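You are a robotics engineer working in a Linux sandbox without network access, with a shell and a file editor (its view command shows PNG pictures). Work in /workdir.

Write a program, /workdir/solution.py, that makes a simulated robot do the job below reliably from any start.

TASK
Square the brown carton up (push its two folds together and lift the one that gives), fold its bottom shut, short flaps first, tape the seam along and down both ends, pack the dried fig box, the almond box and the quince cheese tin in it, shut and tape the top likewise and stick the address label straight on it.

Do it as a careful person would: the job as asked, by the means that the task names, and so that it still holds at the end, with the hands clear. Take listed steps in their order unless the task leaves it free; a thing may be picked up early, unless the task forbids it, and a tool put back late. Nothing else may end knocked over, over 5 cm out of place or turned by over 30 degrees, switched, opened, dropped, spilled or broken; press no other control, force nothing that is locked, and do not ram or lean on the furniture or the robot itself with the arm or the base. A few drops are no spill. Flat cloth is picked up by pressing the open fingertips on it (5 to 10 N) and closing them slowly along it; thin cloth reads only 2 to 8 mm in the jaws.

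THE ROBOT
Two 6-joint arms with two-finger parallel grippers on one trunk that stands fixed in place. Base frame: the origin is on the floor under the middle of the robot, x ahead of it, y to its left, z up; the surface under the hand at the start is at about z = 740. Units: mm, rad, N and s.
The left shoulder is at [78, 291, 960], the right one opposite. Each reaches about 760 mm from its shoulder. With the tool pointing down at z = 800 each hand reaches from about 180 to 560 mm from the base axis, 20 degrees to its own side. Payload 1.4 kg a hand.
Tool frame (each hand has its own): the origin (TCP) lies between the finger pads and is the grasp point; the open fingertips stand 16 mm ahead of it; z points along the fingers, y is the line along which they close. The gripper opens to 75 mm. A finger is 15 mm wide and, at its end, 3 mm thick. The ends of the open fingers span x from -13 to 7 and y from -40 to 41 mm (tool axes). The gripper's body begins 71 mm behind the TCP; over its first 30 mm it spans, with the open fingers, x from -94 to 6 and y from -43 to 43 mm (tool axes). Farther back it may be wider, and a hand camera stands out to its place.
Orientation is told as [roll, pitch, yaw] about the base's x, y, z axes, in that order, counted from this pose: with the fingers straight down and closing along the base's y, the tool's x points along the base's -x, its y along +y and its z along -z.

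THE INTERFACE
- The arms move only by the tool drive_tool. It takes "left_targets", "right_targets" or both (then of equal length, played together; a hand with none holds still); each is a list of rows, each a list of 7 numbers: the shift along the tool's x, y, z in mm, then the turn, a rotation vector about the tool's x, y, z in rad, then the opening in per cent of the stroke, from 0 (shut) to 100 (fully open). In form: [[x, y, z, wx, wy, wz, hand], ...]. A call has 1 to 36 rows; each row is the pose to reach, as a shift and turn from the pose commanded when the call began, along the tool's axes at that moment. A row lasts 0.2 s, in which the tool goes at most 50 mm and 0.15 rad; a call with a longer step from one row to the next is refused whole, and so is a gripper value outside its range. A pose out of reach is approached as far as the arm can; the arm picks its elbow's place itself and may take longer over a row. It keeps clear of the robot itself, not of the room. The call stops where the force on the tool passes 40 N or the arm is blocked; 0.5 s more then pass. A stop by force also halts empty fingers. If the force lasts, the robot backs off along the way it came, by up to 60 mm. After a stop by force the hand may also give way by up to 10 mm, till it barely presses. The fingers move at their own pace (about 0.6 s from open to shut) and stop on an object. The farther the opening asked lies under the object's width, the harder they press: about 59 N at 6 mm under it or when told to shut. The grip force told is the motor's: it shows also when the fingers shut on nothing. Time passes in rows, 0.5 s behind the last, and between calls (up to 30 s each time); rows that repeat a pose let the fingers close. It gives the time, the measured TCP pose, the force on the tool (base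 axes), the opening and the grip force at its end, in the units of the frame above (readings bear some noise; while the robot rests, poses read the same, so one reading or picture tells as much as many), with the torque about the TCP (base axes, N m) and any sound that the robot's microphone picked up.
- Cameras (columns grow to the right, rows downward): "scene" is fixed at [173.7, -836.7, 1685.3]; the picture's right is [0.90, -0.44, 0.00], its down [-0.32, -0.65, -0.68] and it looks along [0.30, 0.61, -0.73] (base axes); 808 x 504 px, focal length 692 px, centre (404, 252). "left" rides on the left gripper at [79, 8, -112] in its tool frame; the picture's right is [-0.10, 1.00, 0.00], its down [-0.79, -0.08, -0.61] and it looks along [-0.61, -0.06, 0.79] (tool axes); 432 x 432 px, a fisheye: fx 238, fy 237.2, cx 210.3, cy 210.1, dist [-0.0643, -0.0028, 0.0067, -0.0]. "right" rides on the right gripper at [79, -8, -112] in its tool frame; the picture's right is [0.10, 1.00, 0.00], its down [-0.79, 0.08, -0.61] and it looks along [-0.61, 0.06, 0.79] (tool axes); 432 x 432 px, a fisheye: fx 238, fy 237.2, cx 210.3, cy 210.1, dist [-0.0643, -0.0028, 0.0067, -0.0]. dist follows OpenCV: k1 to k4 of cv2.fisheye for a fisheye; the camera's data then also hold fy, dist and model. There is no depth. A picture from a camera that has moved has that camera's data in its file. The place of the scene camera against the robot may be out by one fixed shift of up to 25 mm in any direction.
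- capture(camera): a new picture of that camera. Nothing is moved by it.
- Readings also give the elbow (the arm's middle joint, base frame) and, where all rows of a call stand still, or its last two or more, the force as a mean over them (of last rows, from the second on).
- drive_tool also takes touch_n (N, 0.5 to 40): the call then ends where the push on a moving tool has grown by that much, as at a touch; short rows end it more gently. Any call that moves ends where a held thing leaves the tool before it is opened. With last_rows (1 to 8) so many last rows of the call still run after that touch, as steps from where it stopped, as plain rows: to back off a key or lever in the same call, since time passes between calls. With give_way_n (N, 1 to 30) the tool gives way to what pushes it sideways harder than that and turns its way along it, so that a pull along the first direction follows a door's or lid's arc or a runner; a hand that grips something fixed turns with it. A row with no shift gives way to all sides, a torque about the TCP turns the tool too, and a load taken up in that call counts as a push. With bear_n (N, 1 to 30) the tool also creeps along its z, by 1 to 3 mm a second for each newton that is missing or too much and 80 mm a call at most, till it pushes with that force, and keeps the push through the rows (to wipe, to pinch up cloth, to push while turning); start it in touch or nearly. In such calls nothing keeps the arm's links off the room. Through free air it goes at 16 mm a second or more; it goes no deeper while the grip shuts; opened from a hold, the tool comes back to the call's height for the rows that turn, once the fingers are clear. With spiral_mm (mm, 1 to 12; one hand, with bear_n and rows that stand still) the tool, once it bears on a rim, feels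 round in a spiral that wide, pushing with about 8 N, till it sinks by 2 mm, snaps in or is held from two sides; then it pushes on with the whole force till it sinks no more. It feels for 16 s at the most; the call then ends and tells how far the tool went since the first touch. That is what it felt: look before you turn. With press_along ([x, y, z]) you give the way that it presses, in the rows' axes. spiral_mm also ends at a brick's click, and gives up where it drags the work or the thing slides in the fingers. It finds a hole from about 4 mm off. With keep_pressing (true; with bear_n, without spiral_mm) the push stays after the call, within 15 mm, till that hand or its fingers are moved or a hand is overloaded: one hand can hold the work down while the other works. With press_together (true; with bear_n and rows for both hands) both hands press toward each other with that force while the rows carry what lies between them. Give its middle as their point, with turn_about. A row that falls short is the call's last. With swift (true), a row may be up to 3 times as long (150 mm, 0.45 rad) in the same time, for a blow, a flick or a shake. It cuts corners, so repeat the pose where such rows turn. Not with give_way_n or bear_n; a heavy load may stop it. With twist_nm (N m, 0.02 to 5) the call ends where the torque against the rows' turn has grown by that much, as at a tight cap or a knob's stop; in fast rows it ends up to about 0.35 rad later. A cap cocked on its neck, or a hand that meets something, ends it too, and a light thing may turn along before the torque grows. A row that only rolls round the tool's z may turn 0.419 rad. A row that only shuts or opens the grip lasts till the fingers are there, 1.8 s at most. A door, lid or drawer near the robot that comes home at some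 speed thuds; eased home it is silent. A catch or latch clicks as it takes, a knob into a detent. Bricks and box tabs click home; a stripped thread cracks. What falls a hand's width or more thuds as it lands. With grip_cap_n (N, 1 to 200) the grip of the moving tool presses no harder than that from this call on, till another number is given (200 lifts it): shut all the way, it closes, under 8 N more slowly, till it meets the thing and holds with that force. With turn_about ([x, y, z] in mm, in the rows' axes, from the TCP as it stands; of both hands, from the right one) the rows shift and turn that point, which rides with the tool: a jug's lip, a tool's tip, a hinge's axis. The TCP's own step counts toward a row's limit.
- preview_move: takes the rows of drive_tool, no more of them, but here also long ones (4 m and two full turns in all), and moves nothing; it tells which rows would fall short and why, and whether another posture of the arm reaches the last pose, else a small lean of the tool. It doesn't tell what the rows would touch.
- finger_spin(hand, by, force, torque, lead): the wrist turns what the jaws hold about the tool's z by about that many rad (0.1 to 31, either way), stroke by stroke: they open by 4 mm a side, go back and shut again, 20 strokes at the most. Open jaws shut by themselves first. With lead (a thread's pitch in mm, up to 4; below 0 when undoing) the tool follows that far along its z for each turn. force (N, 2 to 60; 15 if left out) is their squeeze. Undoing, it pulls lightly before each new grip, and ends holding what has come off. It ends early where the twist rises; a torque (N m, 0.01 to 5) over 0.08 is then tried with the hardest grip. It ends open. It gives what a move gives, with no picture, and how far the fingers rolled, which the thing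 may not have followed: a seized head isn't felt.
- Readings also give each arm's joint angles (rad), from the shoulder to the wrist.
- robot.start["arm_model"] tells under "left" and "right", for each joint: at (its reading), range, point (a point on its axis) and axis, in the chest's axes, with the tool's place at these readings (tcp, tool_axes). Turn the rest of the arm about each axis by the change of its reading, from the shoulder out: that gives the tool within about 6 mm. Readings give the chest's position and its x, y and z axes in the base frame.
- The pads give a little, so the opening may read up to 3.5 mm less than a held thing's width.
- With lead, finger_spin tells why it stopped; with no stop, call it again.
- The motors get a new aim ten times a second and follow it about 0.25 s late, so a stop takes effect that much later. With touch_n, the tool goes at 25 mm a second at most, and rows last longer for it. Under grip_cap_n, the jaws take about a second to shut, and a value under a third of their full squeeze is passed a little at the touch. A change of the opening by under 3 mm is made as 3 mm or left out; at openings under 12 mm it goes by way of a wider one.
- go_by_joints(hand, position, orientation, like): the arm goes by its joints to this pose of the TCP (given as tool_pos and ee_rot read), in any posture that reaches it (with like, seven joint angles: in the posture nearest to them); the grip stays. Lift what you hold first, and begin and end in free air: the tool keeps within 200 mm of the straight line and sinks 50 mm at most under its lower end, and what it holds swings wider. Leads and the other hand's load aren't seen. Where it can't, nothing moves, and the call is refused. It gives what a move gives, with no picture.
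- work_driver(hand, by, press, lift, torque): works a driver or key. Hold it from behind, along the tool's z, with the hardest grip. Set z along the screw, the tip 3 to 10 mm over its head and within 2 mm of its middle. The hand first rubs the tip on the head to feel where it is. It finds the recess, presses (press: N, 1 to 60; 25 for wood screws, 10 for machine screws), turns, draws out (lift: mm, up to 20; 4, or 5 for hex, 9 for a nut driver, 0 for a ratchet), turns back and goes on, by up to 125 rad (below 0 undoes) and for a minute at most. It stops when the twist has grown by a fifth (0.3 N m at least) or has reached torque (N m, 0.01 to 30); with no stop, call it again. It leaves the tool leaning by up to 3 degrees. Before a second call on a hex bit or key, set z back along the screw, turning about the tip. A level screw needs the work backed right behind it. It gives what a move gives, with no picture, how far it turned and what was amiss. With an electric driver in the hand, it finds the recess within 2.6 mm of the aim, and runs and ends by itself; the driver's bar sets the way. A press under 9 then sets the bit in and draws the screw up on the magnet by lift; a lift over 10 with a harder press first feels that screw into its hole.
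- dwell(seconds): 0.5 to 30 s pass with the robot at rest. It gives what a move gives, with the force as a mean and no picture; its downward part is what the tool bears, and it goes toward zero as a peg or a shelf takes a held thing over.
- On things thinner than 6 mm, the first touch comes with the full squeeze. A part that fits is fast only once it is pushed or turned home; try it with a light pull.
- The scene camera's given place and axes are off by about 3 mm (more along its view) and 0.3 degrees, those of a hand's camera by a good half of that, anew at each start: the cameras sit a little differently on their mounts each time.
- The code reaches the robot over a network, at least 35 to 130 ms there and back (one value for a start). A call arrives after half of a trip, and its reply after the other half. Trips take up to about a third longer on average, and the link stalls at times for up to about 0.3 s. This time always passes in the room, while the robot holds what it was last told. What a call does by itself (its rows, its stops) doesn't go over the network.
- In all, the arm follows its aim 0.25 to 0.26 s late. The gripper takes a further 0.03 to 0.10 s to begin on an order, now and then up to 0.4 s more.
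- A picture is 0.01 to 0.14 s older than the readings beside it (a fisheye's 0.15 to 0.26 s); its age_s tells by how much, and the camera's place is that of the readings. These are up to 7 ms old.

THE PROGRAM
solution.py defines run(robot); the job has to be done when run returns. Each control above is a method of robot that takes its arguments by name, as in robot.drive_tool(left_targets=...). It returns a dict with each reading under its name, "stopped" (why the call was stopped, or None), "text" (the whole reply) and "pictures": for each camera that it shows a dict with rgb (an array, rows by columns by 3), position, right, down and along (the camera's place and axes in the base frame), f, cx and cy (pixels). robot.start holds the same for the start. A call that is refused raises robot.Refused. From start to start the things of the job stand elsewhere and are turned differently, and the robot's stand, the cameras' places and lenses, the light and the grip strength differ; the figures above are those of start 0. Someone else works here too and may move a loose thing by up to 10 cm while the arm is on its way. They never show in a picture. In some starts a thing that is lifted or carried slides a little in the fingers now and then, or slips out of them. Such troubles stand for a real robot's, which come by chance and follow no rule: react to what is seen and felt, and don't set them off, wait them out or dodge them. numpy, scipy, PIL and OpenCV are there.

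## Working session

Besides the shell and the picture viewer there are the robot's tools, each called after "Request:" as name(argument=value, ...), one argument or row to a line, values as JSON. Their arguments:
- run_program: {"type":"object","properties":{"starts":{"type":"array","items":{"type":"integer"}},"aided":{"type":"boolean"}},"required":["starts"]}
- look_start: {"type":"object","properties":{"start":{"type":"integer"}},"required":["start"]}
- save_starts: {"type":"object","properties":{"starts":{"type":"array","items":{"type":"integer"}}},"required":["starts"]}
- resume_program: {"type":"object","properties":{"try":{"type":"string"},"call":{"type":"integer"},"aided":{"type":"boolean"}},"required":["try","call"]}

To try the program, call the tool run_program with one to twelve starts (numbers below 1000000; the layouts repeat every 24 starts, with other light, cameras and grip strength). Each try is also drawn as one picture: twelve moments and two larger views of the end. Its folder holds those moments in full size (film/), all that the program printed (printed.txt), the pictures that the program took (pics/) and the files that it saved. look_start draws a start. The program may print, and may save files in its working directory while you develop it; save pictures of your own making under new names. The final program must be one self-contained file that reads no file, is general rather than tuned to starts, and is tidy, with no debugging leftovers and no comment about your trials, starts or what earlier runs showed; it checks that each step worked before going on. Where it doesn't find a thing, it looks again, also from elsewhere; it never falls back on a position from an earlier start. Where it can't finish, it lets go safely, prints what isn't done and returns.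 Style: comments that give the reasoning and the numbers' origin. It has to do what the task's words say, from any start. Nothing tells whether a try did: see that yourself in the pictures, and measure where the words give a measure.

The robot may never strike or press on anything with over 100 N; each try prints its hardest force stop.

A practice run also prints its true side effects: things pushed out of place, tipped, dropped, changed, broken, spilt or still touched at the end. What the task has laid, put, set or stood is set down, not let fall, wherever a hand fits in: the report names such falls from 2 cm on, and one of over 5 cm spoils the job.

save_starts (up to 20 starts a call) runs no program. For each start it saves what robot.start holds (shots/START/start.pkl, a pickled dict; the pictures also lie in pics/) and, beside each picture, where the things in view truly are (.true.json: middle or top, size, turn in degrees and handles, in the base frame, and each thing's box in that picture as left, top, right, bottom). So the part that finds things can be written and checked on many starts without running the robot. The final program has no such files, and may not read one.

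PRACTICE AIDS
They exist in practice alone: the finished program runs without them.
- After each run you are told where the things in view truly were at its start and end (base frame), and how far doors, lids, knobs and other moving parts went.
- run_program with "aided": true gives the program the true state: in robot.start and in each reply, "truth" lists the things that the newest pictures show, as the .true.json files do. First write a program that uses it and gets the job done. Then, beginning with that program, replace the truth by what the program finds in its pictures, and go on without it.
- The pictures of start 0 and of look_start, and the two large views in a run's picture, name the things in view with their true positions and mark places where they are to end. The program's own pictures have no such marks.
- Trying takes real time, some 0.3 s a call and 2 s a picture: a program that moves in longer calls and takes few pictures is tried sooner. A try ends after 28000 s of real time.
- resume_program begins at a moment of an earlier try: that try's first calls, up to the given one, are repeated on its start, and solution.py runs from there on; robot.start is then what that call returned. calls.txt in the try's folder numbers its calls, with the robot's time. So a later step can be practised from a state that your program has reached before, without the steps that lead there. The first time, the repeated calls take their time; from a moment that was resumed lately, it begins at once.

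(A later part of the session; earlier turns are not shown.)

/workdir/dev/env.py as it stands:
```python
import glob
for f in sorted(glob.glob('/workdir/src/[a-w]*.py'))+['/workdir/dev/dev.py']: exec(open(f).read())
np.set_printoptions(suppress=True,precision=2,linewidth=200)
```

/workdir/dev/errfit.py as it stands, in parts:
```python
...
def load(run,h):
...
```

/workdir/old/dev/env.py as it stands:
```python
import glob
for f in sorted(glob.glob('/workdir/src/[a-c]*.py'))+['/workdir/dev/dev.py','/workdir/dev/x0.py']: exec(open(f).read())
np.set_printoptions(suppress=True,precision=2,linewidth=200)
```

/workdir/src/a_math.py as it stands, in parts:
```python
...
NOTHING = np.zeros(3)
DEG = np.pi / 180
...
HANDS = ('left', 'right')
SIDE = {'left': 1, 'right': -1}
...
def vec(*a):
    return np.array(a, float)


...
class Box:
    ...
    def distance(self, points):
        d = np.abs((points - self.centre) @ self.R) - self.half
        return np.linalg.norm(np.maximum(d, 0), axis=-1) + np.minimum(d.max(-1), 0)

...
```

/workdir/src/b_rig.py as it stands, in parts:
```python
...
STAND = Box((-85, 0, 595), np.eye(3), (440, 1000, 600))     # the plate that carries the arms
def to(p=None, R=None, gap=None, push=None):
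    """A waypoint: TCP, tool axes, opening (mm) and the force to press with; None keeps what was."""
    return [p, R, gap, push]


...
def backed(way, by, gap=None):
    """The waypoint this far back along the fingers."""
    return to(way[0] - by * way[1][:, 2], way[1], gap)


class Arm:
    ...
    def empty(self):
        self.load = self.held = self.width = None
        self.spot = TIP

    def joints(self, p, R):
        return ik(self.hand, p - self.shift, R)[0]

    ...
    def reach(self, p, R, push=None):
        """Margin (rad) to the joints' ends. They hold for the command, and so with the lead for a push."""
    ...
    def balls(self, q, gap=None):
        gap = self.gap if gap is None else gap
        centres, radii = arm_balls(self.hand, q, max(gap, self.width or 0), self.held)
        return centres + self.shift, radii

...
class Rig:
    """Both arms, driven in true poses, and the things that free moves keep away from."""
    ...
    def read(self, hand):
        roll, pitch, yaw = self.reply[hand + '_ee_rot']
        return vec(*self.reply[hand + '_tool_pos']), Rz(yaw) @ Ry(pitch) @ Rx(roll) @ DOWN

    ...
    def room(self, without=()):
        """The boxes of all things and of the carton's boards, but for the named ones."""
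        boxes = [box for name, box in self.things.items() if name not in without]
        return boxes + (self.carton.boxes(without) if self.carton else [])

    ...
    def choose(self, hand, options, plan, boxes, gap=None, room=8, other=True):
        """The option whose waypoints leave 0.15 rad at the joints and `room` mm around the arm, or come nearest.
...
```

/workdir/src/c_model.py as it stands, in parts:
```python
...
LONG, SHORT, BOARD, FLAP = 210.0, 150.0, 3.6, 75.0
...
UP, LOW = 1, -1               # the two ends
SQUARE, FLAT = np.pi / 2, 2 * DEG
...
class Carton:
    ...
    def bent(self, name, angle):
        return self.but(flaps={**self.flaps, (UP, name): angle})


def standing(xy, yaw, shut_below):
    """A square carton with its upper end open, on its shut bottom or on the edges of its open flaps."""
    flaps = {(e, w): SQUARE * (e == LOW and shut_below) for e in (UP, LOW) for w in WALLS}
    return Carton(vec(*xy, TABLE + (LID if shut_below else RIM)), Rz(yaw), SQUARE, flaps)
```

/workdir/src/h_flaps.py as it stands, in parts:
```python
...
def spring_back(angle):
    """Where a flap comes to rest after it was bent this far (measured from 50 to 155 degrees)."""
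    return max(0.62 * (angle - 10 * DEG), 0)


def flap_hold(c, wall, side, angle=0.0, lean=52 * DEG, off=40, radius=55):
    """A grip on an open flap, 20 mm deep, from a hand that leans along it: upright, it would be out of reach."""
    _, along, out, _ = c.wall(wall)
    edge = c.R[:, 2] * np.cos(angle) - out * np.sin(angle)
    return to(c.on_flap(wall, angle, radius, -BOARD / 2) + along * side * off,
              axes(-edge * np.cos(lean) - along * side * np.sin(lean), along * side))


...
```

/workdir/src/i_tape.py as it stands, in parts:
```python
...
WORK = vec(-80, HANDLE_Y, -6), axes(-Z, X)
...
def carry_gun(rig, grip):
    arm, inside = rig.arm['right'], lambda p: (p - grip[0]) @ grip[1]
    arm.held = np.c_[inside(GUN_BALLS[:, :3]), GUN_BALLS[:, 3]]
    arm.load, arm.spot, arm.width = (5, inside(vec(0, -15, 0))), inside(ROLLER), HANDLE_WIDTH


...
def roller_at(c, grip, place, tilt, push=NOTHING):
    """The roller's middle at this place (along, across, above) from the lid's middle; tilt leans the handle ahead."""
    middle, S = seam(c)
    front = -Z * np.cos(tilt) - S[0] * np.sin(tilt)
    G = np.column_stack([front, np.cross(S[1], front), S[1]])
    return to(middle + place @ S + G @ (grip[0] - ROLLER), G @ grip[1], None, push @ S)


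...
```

```bash
cd /workdir && cat dev/x0.py; cat dev/base.py | sed -n 1,60p
```

```text
DRY=False
FIXED=[Box((353,113,758),Rz(-84*DEG),(100,52,36)),Box((417,288,757),Rz(-80*DEG),(85,50,34)),Box((385,-385,762),np.eye(3),(52,52,44)),Box((621,200,777),np.eye(3),(120,120,76)),Box((514,-466,769),Rz(10*DEG),(310,130,58)),Box((950,-50,870),np.eye(3),(260,440,265))]
class W: c=None; fixed=FIXED
def room(): return W.fixed+(W.c.boxes() if W.c else [])
def see(g,cam,tag,expect=None):
    T=peek(g,cam,tag); c=true_carton(T,W.c) if T else None
    W.c=c or expect or W.c; return W.c
def square(g):
    c=W.c; A=c.R
    RL=A@axes(vec(np.sin(40*DEG),0,-np.cos(40*DEG)),Y); pin=vec(-3,2.5*np.sign((A.T@RL)[0,1]),16)
    lip=lambda x,z: c.place(-RIM+x,-15,-75+z)
    low=vec(-3,-14.5,16); g.arm['left'].spot=pin; g.arm['right'].spot=low
    def fold(t,r=141,x=-110,out=3.5):
        f=np.clip((t/DEG-60)/60,0,1); R=A@Rz(20*DEG*f)@Rx(35*DEG)@Rz(-25*DEG*f)@DOWN
        return tip_at(c.place(x,-105-r*np.cos(t),-75-out+r*np.sin(t)),R,low)
    g.travel('left',tip_at(lip(0,45),RL,pin,gap=0)); w=fold(0,160); g.travel('right',to(w[0]+70*Z,w[1],25))
    g.go(left=[tip_at(lip(2,8),RL,pin)],right=[to(w[0]+5*Z)],speed=9)
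    g.move('left',tip_at(lip(3.5,-.5),RL,pin),speed=2,hold=2); g.move('left',to(push=A@vec(2,0,-14)),hold=1); show(g,'left','pin')
    g.move('right',fold(0,158,out=5.5),fold(0,141,out=5.5),speed=3,hold=1)
    g.move('right',*[fold(t*DEG) for t in range(5,40,5)],speed=4); see(g,'right','35')
    g.move('right',*[fold(t*DEG,141 if t<100 else 136) for t in range(40,138,5)],speed=8,hold=2); show(g,'right'); see(g,'right','145')
    g.move('right',*[fold(t*DEG,136) for t in range(130,80,-5)],speed=10)
    g.shift('right',A@vec(0,-15,50),speed=12); see(g,'right','free',c.copy(skew=np.pi/2))
    g.move('left',to(push=np.zeros(3)),to(g.arm['left'].aim[0]+A@vec(-40,0,50)),speed=12)
    for h in HANDS: g.arm[h].spot=TIP
EDGE=vec(6,0,15)
def pinch_way(h,mid,axis,half,alpha,gamma=65*DEG,gap=None,force=None):
    out=axis*SIDE[h]; fwd=np.cross(axis,Z); d=fwd*np.sin(alpha)-Z*np.cos(alpha)
    R=axes(d*np.cos(gamma)-out*np.sin(gamma),-out)
    return tip_at(mid+out*half,R,EDGE,gap,None if force is None else -out*force)
def tumble(g,c,off,xy,yaw1=0,a0=56*DEG,turn=np.pi/2,F=11,gap=50,gamma=65*DEG):
    mid=(c.wall('front')[0]+c.wall('back')[0])/2+off; axis=c.R[:,2]*np.sign(c.R[1,2]); half=SHORT/2+BOARD
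    both=lambda *a,**k:{h:[pinch_way(h,*a,gamma=gamma,**k)] for h in HANDS}
    for h in HANDS:
        g.arm[h].spot=EDGE; g.travel(h,pinch_way(h,mid+Z*15,axis,half+30,a0,gamma,gap=gap))
    g.go(**both(mid,axis,half+12,a0),speed=12); g.go(**both(mid,axis,half,a0),speed=3); g.go(**both(mid,axis,half,a0,force=F),hold=1)
    show(g,'left','pinch'); show(g,'right')
    ways={h:[] for h in HANDS}; pts=np.vstack([b.corners() for b in c.boxes()])-mid; yaw=heading(axis)-np.pi/2
    Q=lambda t:Rz(yaw1*np.clip(2.5*t-1.5,0,1))@Ry(np.clip(t,0,1)*turn)@Rz(-yaw*min(1,5*t)); low=lambda t:-(pts@Q(t).T)[:,2].min()
    for t in np.linspace(0,1,13):
        m=mid+(vec(*xy,0)-mid)*min(1,2.5*t); m[2]=TABLE+max(low(t),low(t+.04))+18
        for h in HANDS: ways[h].append(pinch_way(h,m,Q(t)@axis,half,a0-t*turn,gamma,force=F))
    g.go(**{h:w[:7] for h,w in ways.items()},speed=10,turn=.07,hold=1); show(g,'left','up'); show(g,'right'); peek(g,'scene','half')
    g.go(**{h:w[7:] for h,w in ways.items()},speed=10,turn=.07,hold=1); show(g,'left','up'); show(g,'right'); peek(g,'scene','turned')
    m[2]=TABLE+low(1); a=a0-turn; ax=Q(1)@axis
    g.go(**both(m-2*Z,ax,half,a,force=F),speed=4,hold=1); show(g,'left','down'); show(g,'right'); peek(g,'scene','down')
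    g.go(**both(m,ax,half,a,force=0)); g.go(**both(m,ax,half+25,a),speed=6)
    for h in HANDS: g.arm[h].spot=TIP
    W.c=c.copy(p=m+Q(1)@(c.p-mid),R=Q(1)@c.R); return see(g,'scene','lying')
def stand_pose(xy,psi,end='bottom'):
    "that end up, left wall toward heading psi"
    x=Z*END[end]; y=level(psi); return Carton(vec(*xy,TABLE+(RIM if end=='bottom' else LID)),np.column_stack([x,y,np.cross(x,y)]))
def flap_grip(c,end,w,ang,r=55,beta=0,cam=-1,along=0,gap=None):
    crease,up,out=c.hinge(end,w); d=up*np.cos(ang)-out*np.sin(ang); y=c.wall(w)[1]
    if w in('front','back'): y=c.R[:,1]
    return to(crease+d*r+y*along,axes(-d*np.cos(beta)+y*np.sin(beta),y*cam),gap)
def lowest(c): return min(b.corners()[:,2].min() for b in c.boxes())
def stand_up(g,c,end,goal,h='right',b=52*DEG,sag=-3*DEG,peeks=True,tilt=25*DEG,along=0):
    g.arm[h].spot=np.zeros(3)
    w=flap_grip(c,end,'back',-tilt,along=along,beta=b,gap=50); w0=flap_grip(c,end,'back',-3*DEG,along=along,beta=b); w[0]=w0[0]+8*Z
    g.travel(h,to(w0[0]-c.R[:,0]*48*-END[end],w[1],50)); g.move(h,to(w0[0]),speed=10); g.move(h,to(w[0],gap=0),hold=4); show(g,h,'grip')
    e=flap_grip(goal,end,'back',sag,along=along,beta=b); spin=rotvec(w[1].T@e[1]); ways=[to(w[0]+Z*50)]
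    pts=(np.vstack([x.corners() for x in c.boxes()])-w0[0])@w0[1]
    for t in np.linspace(0,1,9)[1:]:
        R=w[1]@rot(spin*t); p=w[0]+(e[0]-w[0])*t; p[2]=TABLE+28-(pts@R[2]).min(); ways.append(to(p,R))
    for k in range(0,9,3):
        g.move(h,*ways[k:k+3],speed=12,turn=.08,hold=2)
        if peeks: show(g,h,'way'); peek(g,'left' if k<6 else 'right','way')
    g.move(h,to(e[0]),speed=5,hold=1); show(g,h,'down')
    g.move(h,flap_grip(goal,end,'back',0,along=along,beta=b),speed=5,turn=.06,hold=1); show(g,h,'down'); see(g,'right','upright',goal)
ROLLER=vec(107,-61,0)
GUN_BALLS=np.array([(r*np.cos(a),r*np.sin(a),0,30) for r,n in((28,7),) for a in np.arange(n)*2*np.pi/n]+[(u,-25,0,17) for u in(-70,-100,-125,-150,-175)]+[(u,-50,w,15) for u in(55,80,105) for w in(-14,14)])
def gun_truth(T):
    t=T['red tape gun']; R=Rz(t['yaw']*DEG); return vec(*t['centre'])+R@vec(36.5,8,0),R
def gun_grip(lam,cam,u,w=-6): return vec(u,-25,w),axes(vec(np.sin(lam),0,-np.cos(lam)),cam*vec(-np.cos(lam),0,-np.sin(lam)))
def gun_way(pose,grip,up=0,gap=None): return to(pose[0]+pose[1]@grip[0]+Z*up,pose[1]@grip[1],gap)
def gun_hold(g,grip):
    a=g.arm['right']; f=lambda p:(p-grip[0])@grip[1]
    a.held=np.c_[f(GUN_BALLS[:,:3]),GUN_BALLS[:,3]]; a.load=(5,f(vec(0,-15,0))); a.spot=f(ROLLER); a.width=22
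def drop(g,h):
    a=g.arm[h]; a.held=a.load=a.width=None; a.spot=TIP
def gun_box(pose): return Box(pose[0]+pose[1]@vec(-36.5,-8,0),pose[1],(310,130,58))
def gun_take(g,pose,grip):
    h='right'; g.travel(h,gun_way(pose,grip,70,50)); g.move(h,gun_way(pose,grip),speed=12,hold=1); show(g,h,'at gun'); g.move(h,to(gap=0),hold=4); gun_hold(g,grip); W.fixed[4]=Box((0,0,0),np.eye(3),(1,1,1))
    g.move(h,gun_way(pose,grip,45),speed=10,hold=1); show(g,h,'lifted')
def gun_put(g,pose,grip):
    h='right'; g.travel(h,gun_way(pose,grip,45)); g.move(h,gun_way(pose,grip,2),speed=7); drop(g,h); g.move(h,to(),hold=1); g.move(h,to(gap=50),hold=2); W.fixed[4]=gun_box(pose); g.move(h,gun_way(pose,grip,70),speed=20)
def gunR(T,th):
    u=-np.cos(th)*Z+np.sin(th)*T; v=-np.sin(th)*Z-np.cos(th)*T; return np.column_stack([u,v,np.cross(u,v)])
def roller_at(point,T,th,grip,push=None):
    G=gunR(T,th); return to(point+G@(grip[0]-ROLLER),G@grip[1],None,push)
def move_box(g,i,xy,yaw,h='left'):
    b=W.fixed[i]; a=heading(b.R[:,0]); sw=heading(b.centre-mount(h)); a=sw+wrap(a-sw,np.pi); R=Rz(a)@DOWN; p=vec(*b.centre[:2],762)
    g.travel(h,to(p+Z*70,R,75)); g.move(h,to(p),speed=15,hold=1); g.grip(h,0,25); g.arm[h].width=52; show(g,h,'box'); g.move(h,to(p+Z*70))
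    q=vec(*xy,762); g.move(h,to(q+Z*70,Rz(yaw)@DOWN),to(q+Z*15)); g.move(h,to(q),speed=5,hold=1); g.grip(h,75); g.arm[h].width=None; g.move(h,to(q+Z*70))
    W.fixed[i]=Box(vec(*xy,b.centre[2]),Rz(yaw),b.half*2)
def keep(g,name): mark(g,name,dict(c=W.c.__dict__,fixed=[b.__dict__ for b in W.fixed],more=getattr(W,'more',None)))
def restore(robot,st):
    g=dev_rig(robot,st,room); e=st['extra']; W.c=Carton(0,0); W.c.__dict__.update(e['c']); W.more=e['more']
    for b,d in zip(W.fixed,e['fixed']): b.__dict__.update(d)
    return g
ENDS=np.array([(6,0,16),(-10,0,16)])
def press_way(c,end,w,a,lean,cam,r=58,lift=0,gap=None,side=0,yaw=0):
    "fingertips on the flap's outer face; tool leans outward; cam=+1 camera outward"
    crease,up,out=c.hinge(end,w); R=Rz(yaw)@axes(-up*np.cos(lean)-out*np.sin(lean),cam*(out*np.cos(lean)-up*np.sin(lean)))
    n=out*np.cos(a)+up*np.sin(a); P=c.on_flap(end,w,a,r,lift)+c.wall(w)[1]*side
    p=P-R@TIP; return to(p-n*((p+ENDS@R.T-P)@n).min(),R,gap)
def lean_for(a,cam): return np.interp(a/DEG,[0,90,135],[55,35,35] if cam>0 else [50,15,-2])*DEG
def held_pose(g,h,end,b=52*DEG,along=-40):
    "the square carton that hangs on the hand, stood on the table"
    p,R=g.at(h); y=unit(vec(-R[1,1],R[0,1],0)); y=y*np.sign(y@R[:,2]); c=stand_pose((0,0),heading(y),end)
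    c.p[:2]+=(p-flap_grip(c,end,'back',0,along=along,beta=b)[0])[:2]; return c
def bend(g,c,end,jobs,angles,look='left',gain=.9,top=14):
    "jobs: hand -> (wall, way(a)); force feedback"
    F={h:0*Z for h in jobs}; a0=angles[0]
    for a in angles[1:]:
        ways={}
        for h,(w,way) in jobs.items():
            ways[h]=[]
            for t in (.5,1):
                x=way(a0+(a-a0)*t); x[3]=rot(np.cross(c.hinge(end,w)[2],c.hinge(end,w)[1])*(a-a0)*t*DEG*(h==next(iter(jobs))))@F[h]; ways[h].append(x)
        g.go(**ways,speed=7); a0=a; s=f'{a:4.0f}'
        for h,(w,way) in jobs.items():
            f=g.feel(h); F[h]=g.arm[h].push+gain*(f-g.arm[h].push); F[h]*=min(1,top/max(norm(F[h]),1e-6))
            _,up,out=c.hinge(end,w); n=out*np.cos(a*DEG)+up*np.sin(a*DEG)
            s+=f"  {h[0]} Fn {-f@n:.1f} F {np.round(f,1)} err {np.round(g.point(h)-g.arm[h].aim[0]-g.arm[h].aim[1]@TIP)}"
        print(s)
        if look and (a in(30,35,60,90) or a==angles[-1]): peek(g,look,f'{a}')

def hold_way(c,end,w,s,ang=0,b=52*DEG,off=40,r=55,gap=None):
    "s=+-1: the hand leans toward s*(carton y) (long flaps)"
    crease,up,out=c.hinge(end,w); d=up*np.cos(ang)-out*np.sin(ang); y=c.R[:,1 if w in('front','back') else 2]*s
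    return to(crease+d*r+y*off,axes(-d*np.cos(b)-y*np.sin(b),y),gap)
def hung(g,h,c,end,w,s,off=40):
    p,R=g.at(h); y=unit(vec(-R[1,1],R[0,1],0)); y=y*np.sign(y@c.R[:,1]); n=stand_pose((0,0),heading(y),end)
    n.p[:2]+=(p-hold_way(n,end,w,s,off=off)[0])[:2]; n.flaps=dict(c.flaps); return n
def take_flap(g,h,c,end,w,s,off=40):
    x=hold_way(c,end,w,s,off=off); g.arm[h].spot=0*Z; g.travel(h,to(x[0]+45*Z,x[1],45)); g.move(h,to(x[0]),speed=10); g.move(h,to(gap=0),hold=4); show(g,h,'flap')
def leave_flap(g,h):
    g.move(h,to(gap=40),hold=2); g.shift(h,40*Z-20*g.arm[h].aim[1][:,2],speed=14); g.arm[h].spot=TIP
def fold_short(g,h,c,end,w,near,yaw,top=150,dwell=0,again=0,d=70,first=0):
    def way(a,**k):
        x=press_way(c,end,w,a*DEG,np.interp(a,[0,90,150],[60,30,20])*DEG,1,yaw=yaw,**k); x[0]=x[0]+c.hinge(end,near)[2]*(75-d); return x
    g.travel(h,way(first,lift=25,gap=0)); g.move(h,way(first,lift=2),speed=6)
    bend(g,c,end,{h:(w,way)},[a for a in (0,10,20,35,50,70,90,110,130) if first<=a<top]+[top,top],h,top=9)
    if dwell: g.wait(dwell); peek(g,h,'dwelt')
    for _ in range(again):
        P=g.arm[h].push; x=[way(a,lift=3) for a in (130,110,90,70)]; x[0][3]=0*Z; g.move(h,*x,speed=12); peek(g,h,'up'); x=[way(a) for a in (90,110,130,top)]; x[-1][3]=P; g.move(h,*x,speed=10,hold=2); peek(g,h,'again')
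    back=[way(a,lift=3) for a in np.linspace(top,top*.4,5)[1:]]+[way(top*.3,lift=20)]
    back[0][3]=0*Z; g.move(h,*back,speed=12); c.flaps[end,w]=.6*(top-10)*DEG; W.c=c; see(g,h,'free')
def swing(g,h,c,end,w,s,goal,lift=6):
    a=heading(c.R[:,1]); turn=wrap(heading(goal.R[:,1])-a); ways=[]
    for t in np.linspace(0,1,9):
        x=hold_way(stand_pose((c.p+(goal.p-c.p)*t)[:2],a+turn*t,end),end,w,s); ways.append(to(x[0]+lift*Z,x[1]))
    g.move(h,*ways,x,speed=12,turn=.09,hold=1); W.c=goal.copy(flaps=dict(c.flaps)); return hung(g,h,W.c,end,w,s)
HOME={'left':to(vec(330,260,1000),DOWN),'right':to(vec(330,-260,1000),DOWN)}
def seam_frame(c,end):
    "middle of the lid, direction toward the far end, direction to the left; which long wall is on the left"
    mid=(c.wall('front')[0]+c.wall('back')[0])/2+Z*LID; far=c.R[:,1]*np.sign(c.R[0,1]); left=np.cross(Z,far)
    wl='front' if c.hinge(end,'front')[2]@left>0 else 'back'
    return mid,far,left,{'left':wl,'right':'back' if wl=='front' else 'front'}




def edge_way(c,end,w,a,lean,along=0,lift=0,V=0,H=0,gap=None,pitch=0,cam=1):
    "fingertip end on the flap's outer top corner"
    crease,up,out=c.hinge(end,w); y=c.wall(w)[1]; far=y*np.sign(y[0])
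    R=rot(np.cross(far,Z)*pitch)@axes(-up*np.cos(lean)-out*np.sin(lean),cam*(out*np.cos(lean)-up*np.sin(lean)))
    return tip_at(c.on_flap(end,w,a*DEG,FLAP)+far*along+Z*lift-R@vec(-1,0,0)*0,R,vec(-2,0,16),gap,-Z*V-out*H)
def crease_long(g,h,c,end,w,lean=18*DEG,along=-10,pitch=0,look=True):
    a0=c.flaps[end,w]/DEG; way=lambda a,**k:edge_way(c,end,w,a,lean,along,pitch=pitch,**k)
    g.travel(h,way(a0,lift=18,gap=0)); g.move(h,way(a0,lift=1),speed=5,hold=1); show(g,h,'edge'); g.move(h,way(a0,V=8),hold=1); show(g,h,'edge')
    V=lambda a:np.interp(a,[0,35,60,90],[9,9,7.5,4.5]); H=lambda a:np.interp(a,[0,15,60,90],[0,1.2,.5,0])
    for A in ([8,15,22],[30,38,45],[53,60,68],[75,82,88,91]):
        g.move(h,*[way(a,V=V(a),H=H(a)) for a in A],speed=6,hold=1); show(g,h,f'{A[-1]}'); print('    feel',g.feel(h))
        if look: peek(g,h,f'{A[-1]}')
    g.move(h,way(80,V=2),way(65,lift=3),way(50,lift=8),way(45,lift=25),speed=10); c.flaps[end,w]=50*DEG; W.c=c; return see(g,h,'free')
def straddle(g,c,end,at=-35,pitch=33*DEG,F=14,wide=60,gap=40,h='left'):
    mid,far,left,ws=seam_frame(c,end); R=axes(-Z*np.cos(pitch)+far*np.sin(pitch),-far); spot=vec(6,0,16); g.arm[h].spot=spot
    way=lambda z,gap=None,F=0:tip_at(mid+far*at+Z*z,R,spot,gap,-Z*F)
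    g.travel(h,way(68,wide)); g.move(h,way(40),speed=8); g.move(h,way(28,F=6),way(18,F=11),speed=4,hold=1); show(g,h,'straddle'); peek(g,'right','half')
    g.move(h,way(8,gap,F=13),way(0,F=F),speed=4,hold=2); show(g,h,'straddle'); print(g.feel(h))
    for w in ws.values(): c.flaps[end,w]=90*DEG
    W.c=c; return see(g,'right','shut')

def get_gun(g):
    h='right'; pose=(vec(514,-466,769)+Rz(10*DEG)@vec(36.5,8,0),Rz(10*DEG)); g1=gun_grip(10*DEG,1,-105)
    gun_take(g,pose,g1)
    R=Rz(62*DEG); pose2=(vec(450,-510,769)-R@vec(-105,-25,0),R); gun_put(g,pose2,g1)
    T=peek(g,h,'put',True)
    if 'red tape gun' in T: pose2=gun_truth(T)
    g2=gun_grip(8*DEG,-1,-80); gun_take(g,pose2,g2); return g2
def tape_way(c,end,s,th,grip,F=0,off=0):
    "roller s mm along the wrap from the far edge's start (negative: down the far wall); each corner counts 20 mm"
    mid,far,left,ws=seam_frame(c,end); T=-far; a=LONG/2+BOARD; r=12.5+off
    if s<0: P,n=mid-T*a+Z*s,-T
    elif s<20: t=s/20*np.pi/2; P,n=mid-T*a,-T*np.cos(t)+Z*np.sin(t)
    elif s<20+2*a: P,n=mid+T*(s-20-a),Z
    elif s<40+2*a: t=(s-20-2*a)/20*np.pi/2; P,n=mid+T*a,Z*np.cos(t)+T*np.sin(t)
    else: P,n=mid+T*a-Z*(s-40-2*a),T
    return roller_at(P+n*r,T,th*DEG,grip,-n*F)
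def tapeinfo(T):
    for k,v in T.items():
        if 'tape' in k: print('     ',{a:b for a,b in v.items() if a not in('box','size','name')},k)

def tape(g,c,end,g2,down=50):
    h='right'; mid,far,left,ws=seam_frame(c,end); T=-far; a=LONG/2+BOARD; S=np.array([T,left,Z]); r=12.5
    fix=np.zeros(3)
    def at(): return S@(g.point(h,g.arm[h].spot)-mid)
    def go(*pts,free=(1,1,1),tag='',speed=5):
        "pts: (t,z,th,Ft,Fz); feedback on the free axes"
        nonlocal fix
        ok=g.move(h,*[roller_at(mid+S.T@(vec(t,0,z)+fix),T,th*DEG,g2,T*Ft+Z*Fz) for t,z,th,Ft,Fz in pts],speed=speed,turn=.06,hold=1)
        t,z=pts[-1][:2]; e=at()-vec(t,0,z); R=g.at(h)[1]@g.arm[h].aim[1].T
        print(f'{tag:6s} t={g.reply["time"]:.0f} at {np.round(at(),1)} err {np.round(e,1)} rot {np.round(S@rotvec(R)/DEG,1)} feel {np.round(S@g.feel(h),1)} fix {np.round(fix)}')
        fix=fix-.8*e*free; return ok
    go((-a-r,-down,0,0,0),free=(0,1,1),tag='touch',speed=4); go((-a-r,-down,0,4,0),free=(0,1,1),tag='press')
    go((-a-r,-down/2,0,4,.7),free=(0,1,1),tag='up'); go((-a-r,-4,0,4,.7),free=(0,1,1),tag='up')
    for k in range(8):
        go((-a-r+3*k,2+3*k,0,4,.7),free=(0,1,0),tag='edge')
        if at()[0]>-a-2 or (DRY and k==2): break
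    peek(g,'scene','edge',True); t=at()[0]; fix[2]=0; fix[0]=0
    go((t+5,r,0,1,-6),free=(1,1,0),tag='top')
    go((-a+40,r,0,1,-7),free=(1,1,0),tag='top'); go((-a+75,r,-5,1,-7),free=(1,1,0),tag='top'); peek(g,'scene','top')
    g.move('left',to(push=0*Z),to(g.arm['left'].aim[0]+35*Z),speed=10); peek(g,'left','let go'); g.move('left',to(g.arm['left'].aim[0]+150*left+40*Z),speed=25)
    for t,th in ((0,-15),(35,-28),(70,-42),(a-14,-52)): go((t,r,th,1,-7),free=(1,1,0),tag='top')
    peek(g,'scene','top'); W.fix=fix; return go,at
def rehold(g,c,end,at=35,F=12):
    mid,far,left,ws=seam_frame(c,end); d=unit(left-.3*far); R=axes(-Z*np.cos(25*DEG)-d*np.sin(25*DEG),d); spot=vec(6,0,16); h='left'; g.arm[h].spot=spot
    P=mid+far*at+left*10; g.travel(h,tip_at(P+Z*25,R,spot,40)); g.move(h,tip_at(P,R,spot),speed=6); g.move(h,to(push=-F*Z),hold=1); show(g,h,'rehold'); peek(g,h,'rehold')
def taper(g,c,end,g2,fix):
    h='right'; mid,far,left,ws=seam_frame(c,end); T=-far; S=np.array([T,left,Z]); fix=np.array(fix,float)
    def at(): return S@(g.point(h,g.arm[h].spot)-mid)
    def go(*pts,free=(1,1,1),tag='',speed=5):
        ok=g.move(h,*[roller_at(mid+S.T@(vec(t,0,z)+fix),T,th*DEG,g2,T*Ft+Z*Fz) for t,z,th,Ft,Fz in pts],speed=speed,turn=.06,hold=1)
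        t,z=pts[-1][:2]; e=at()-vec(t,0,z); R=g.at(h)[1]@g.arm[h].aim[1].T
        print(f'{tag:6s} t={g.reply["time"]:.0f} at {np.round(at(),1)} err {np.round(e,1)} rot {np.round(S@rotvec(R)/DEG,1)} feel {np.round(S@g.feel(h),1)} fix {np.round(fix)}')
        fix[:]=np.clip(fix-.8*e*free,-12,12); return ok
    return go,at,fix
import numpy as np, cv2, pickle, time
from scipy.spatial.transform import Rotation
X,Y,Z=np.eye(3)
R0=np.diag([-1.,1,-1])
def vec(*a): return np.array(a,float)
def unit(v): return np.asarray(v,float)/np.linalg.norm(v)
def rot(v): return cv2.Rodrigues(np.asarray(v,float).reshape(3))[0]
def rotvec(R): return Rotation.from_matrix(R).as_rotvec()
def Rx(a): return rot(X*a)
def Ry(a): return rot(Y*a)
def Rz(a): return rot(Z*a)
def from_rpy(e): return Rz(e[2])@Ry(e[1])@Rx(e[0])@R0
def to_rpy(R): return Rotation.from_matrix(R@R0).as_euler('xyz')
def axes(z,x=None,y=None):
    z=unit(z)
    if x is None: x=np.cross(y,z)
    x=unit(x-z*np.dot(x,z))
    return np.column_stack([x,np.cross(z,x),z])
D=np.pi/180
SIDE={'left':1,'right':-1}
LIM=np.array([[-2.58309,3.01942],[-1.53589,2.05949],[0.03491,3.05433],[-1.53589,1.53589],[0.03491,3.10669],[-2.05949,2.05949]])
UP,FORE,FOFF,W1,W2,TOFF=264.,252.4,0.2395,74.,166.,44.2
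def fk(h,q,full=False):
    s=SIDE[h]
    A=Rz(-s*q[0]); b=vec(60,300*s,960)
    p1=b+A@vec(20,0,0)
    p2=p1+A@Ry(q[1])@vec(0,0,UP)
    p3=p2+A@Ry(q[1]+q[2]-FOFF)@vec(0,0,FORE)
    B=A@Ry(q[1]+q[2]+q[3])
    p4=p3+B@vec(0,0,W1)
    C=B@Rx(-s*(q[4]-np.pi/2))
    R=C@Rz(-s*q[5])
    p=p4+R@vec(TOFF,0,W2)
    if full: return p,R,[b,p1,p2,p3,p4,p4],[-s*Z,A@Y,A@Y,A@Y,-s*B@X,-s*C@Z]
    return p,R
def ik(h,p,R):
    s=SIDE[h]
    w=p-R@vec(TOFF,0,W2)-vec(60,300*s,960)
    az=np.arctan2(w[1],w[0]); A=Rz(az)
    z=A.T@R[:,2]
    t=np.arcsin(np.clip(-z[1],-1,1)); phi=np.arctan2(z[0],z[2])
    if phi<-np.pi/2+0.0: phi+=2*np.pi
    r=np.hypot(w[0],w[1])-20-W1*np.sin(phi); hh=w[2]-W1*np.cos(phi)
    d=np.hypot(r,hh)
    c=(d*d-UP*UP-FORE*FORE)/(2*UP*FORE)
    over=max(0,d-UP-FORE)
    e=np.arccos(np.clip(c,-1,1))
    q2=np.arctan2(r,hh)-np.arctan2(FORE*np.sin(e),UP+FORE*np.cos(e))
    q3=e+FOFF
    M=(A@Ry(phi)@Rx(t)).T@R
    q=vec(-s*az,q2,q3,phi-q2-q3,np.pi/2-s*t,-s*np.arctan2(M[1,0],M[0,0]))
    m=min((q-LIM[:,0]).min(),(LIM[:,1]-q).min(),e-0.25-over/100)
    return q,m
def jac(h,q):
    p,R,P,A=fk(h,q,True)
    return np.array([np.r_[np.cross(a,p-o)/1000,a] for o,a in zip(P,A)]).T
def joints(r,h): return np.delete(np.array(r[h+'_joint angles']),2)
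class Rig:
    def __init__(s,robot):
        s.robot=robot; s.r=robot.start; s.log=[]; s.pics=[]
```

```bash
cd /workdir && cat > /tmp/s4.py <<'E'
exec(open('/workdir/dev/env.py').read())
class Rob:
    start=pickle.load(open('/workdir/shots/6/start.pkl','rb'))
g=Rig(Rob); A=g.arm['right']
a=LONG/2+BOARD; r=12.5
def ways(c,T,grip):
    pts=[(-a-r-20,-55,0,0,0),(-a-r,-55,0,5.5,0),(-a,r,0,1,-3),(-30,r,0,1,-6),(40,r,45,1,-6),(a-14,r,T,1,-4.5),(a+r+25,-20,T,0,0),(a+r+5,0,T,0,0),(a+r,-15,T,-2,0),(a+r,-50,T,-4.5,0)]
    return [roller_at(c,grip,vec(t,0,z),th*DEG,vec(ft,0,fz)) for t,z,th,ft,fz in pts]
def longs(c):
    g.carton=c; wall='far'
    def way(angle, side, lean, off, last, down=0.0):
        p, R, *_ = flap_hold(c, wall, side, angle, lean, off, 60)
        return to(p, R, None, -down * Z)
    plan = lambda *o: ([backed(way(0, *o), 55), backed(way(spring_back(o[-1]), *o), 55)] + [way(a, *o, 8) for a in np.linspace(0, o[-1], 5)])
    boxes = g.room([(UP, w) for w in (wall, 'left', 'right')]); out=''
    for h in HANDS:
        g.arm[h].empty(); g.arm[h].spot=NOTHING
        s,o=g.choose(h, [((85 - last) / 40 + abs(lean - 60) / 200, SIDE[h], lean * DEG, off, last * DEG) for lean, off, last in product(range(45, 81, 5), (70, 85), range(60, 86, 5))], plan, boxes, 10, room=3, other=False)
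        out+=f' {h[0]} {s:.1f} {o[-1]/DEG:.0f}'
    return out
for shut in (False,True):
  for x in (425,445,465):
    for y,yaw in ((-50,10),(-50,0),(-50,-8),(-120,5),(20,5),(80,5)):
      c=standing((x,y),yaw*DEG,shut).bent('left',SQUARE).bent('right',SQUARE); s=f'{shut} {x} {y} {yaw}:'+longs(c)
      carry_gun(g,WORK); W=ways(c,86,WORK); m=[A.reach(w[0],w[1],w[3]) for w in W]; q=A.joints(np.array([w[0] for w in W]),np.array([w[1] for w in W])); B=A.balls(q,22)
      st=(STAND.distance(B[0])-B[1])[...,-9:].min()
      print(s,f' tape m {min(m):.2f}@{np.argmin(m)} stand {st:.0f}',flush=True)
E
python3 /tmp/s4.py
```

```text
False 425 -50 10: l 1.0 70 r -333.3 85  tape m -0.04@6 stand 24
False 425 -50 0: l 0.8 70 r -2.1 60  tape m -1.00@5 stand 8
False 425 -50 -8: l 0.6 70 r 0.6 70  tape m -1.00@5 stand 16
False 425 -120 5: l 1.0 70 r -333.3 85  tape m 0.17@9 stand 44
False 425 20 5: l 0.6 70 r 0.6 70  tape m -1.00@5 stand 6
False 425 80 5: l -0.5 60 r 0.8 70  tape m -1.00@5 stand 8
False 445 -50 10: l 1.0 70 r -333.3 85  tape m -1.00@6 stand 20
False 445 -50 0: l 0.8 70 r -333.3 85  tape m -1.00@5 stand 11
False 445 -50 -8: l 0.0 65 r 0.6 70  tape m -1.00@5 stand 20
False 445 -120 5: l 1.0 70 r -333.3 85  tape m 0.21@9 stand 60
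False 445 20 5: l 0.6 70 r 0.0 65  tape m -1.00@5 stand 7
False 445 80 5: l -1.2 60 r 0.8 70  tape m -1.00@4 stand 8
False 465 -50 10: l 1.0 70 r -333.3 85  tape m -1.00@6 stand 21
False 465 -50 0: l 0.8 70 r -333.3 85  tape m -1.00@5 stand 15
False 465 -50 -8: l -333.3 85 r 0.6 70  tape m -1.00@5 stand 25
False 465 -120 5: l 1.0 70 r -333.3 85  tape m 0.24@9 stand 77
False 465 20 5: l 0.7 70 r -333.3 85  tape m -1.00@5 stand 8
False 465 80 5: l -3.9 85 r 0.7 70  tape m -1.00@4 stand 8
True 425 -50 10: l 1.0 70 r -333.3 85  tape m -1.00@6 stand -17
True 425 -50 0: l 0.8 70 r 0.2 75  tape m -1.00@5 stand -23
True 425 -50 -8: l 0.6 70 r 0.6 70  tape m -1.00@5 stand -8
True 425 -120 5: l 1.0 70 r -333.3 85  tape m 0.17@9 stand 25
True 425 20 5: l 0.6 70 r 0.6 70  tape m -1.00@5 stand -26
True 425 80 5: l 0.2 75 r 0.8 70  tape m -1.00@5 stand -22
True 445 -50 10: l 1.0 70 r -333.3 85  tape m -1.00@6 stand -17
True 445 -50 0: l 0.8 70 r 0.2 75  tape m -1.00@5 stand -17
True 445 -50 -8: l 0.6 70 r 0.6 70  tape m -1.00@5 stand -2
True 445 -120 5: l 1.0 70 r -333.3 85  tape m 0.21@9 stand 40
True 445 20 5: l 0.6 70 r 0.6 70  tape m -1.00@5 stand -25
True 445 80 5: l 0.3 75 r 0.8 70  tape m -1.00@5 stand -22
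True 465 -50 10: l 1.0 70 r -333.3 85  tape m -1.00@6 stand -15
True 465 -50 0: l 0.8 70 r -0.5 60  tape m -1.00@5 stand -10
True 465 -50 -8: l 0.0 65 r 0.6 70  tape m -1.00@5 stand 5
True 465 -120 5: l 1.0 70 r -333.3 85  tape m 0.24@9 stand 54
True 465 20 5: l 0.7 70 r 0.6 70  tape m -1.00@5 stand -22
True 465 80 5: l 0.3 75 r 0.7 70  tape m -1.00@5 stand -21
```

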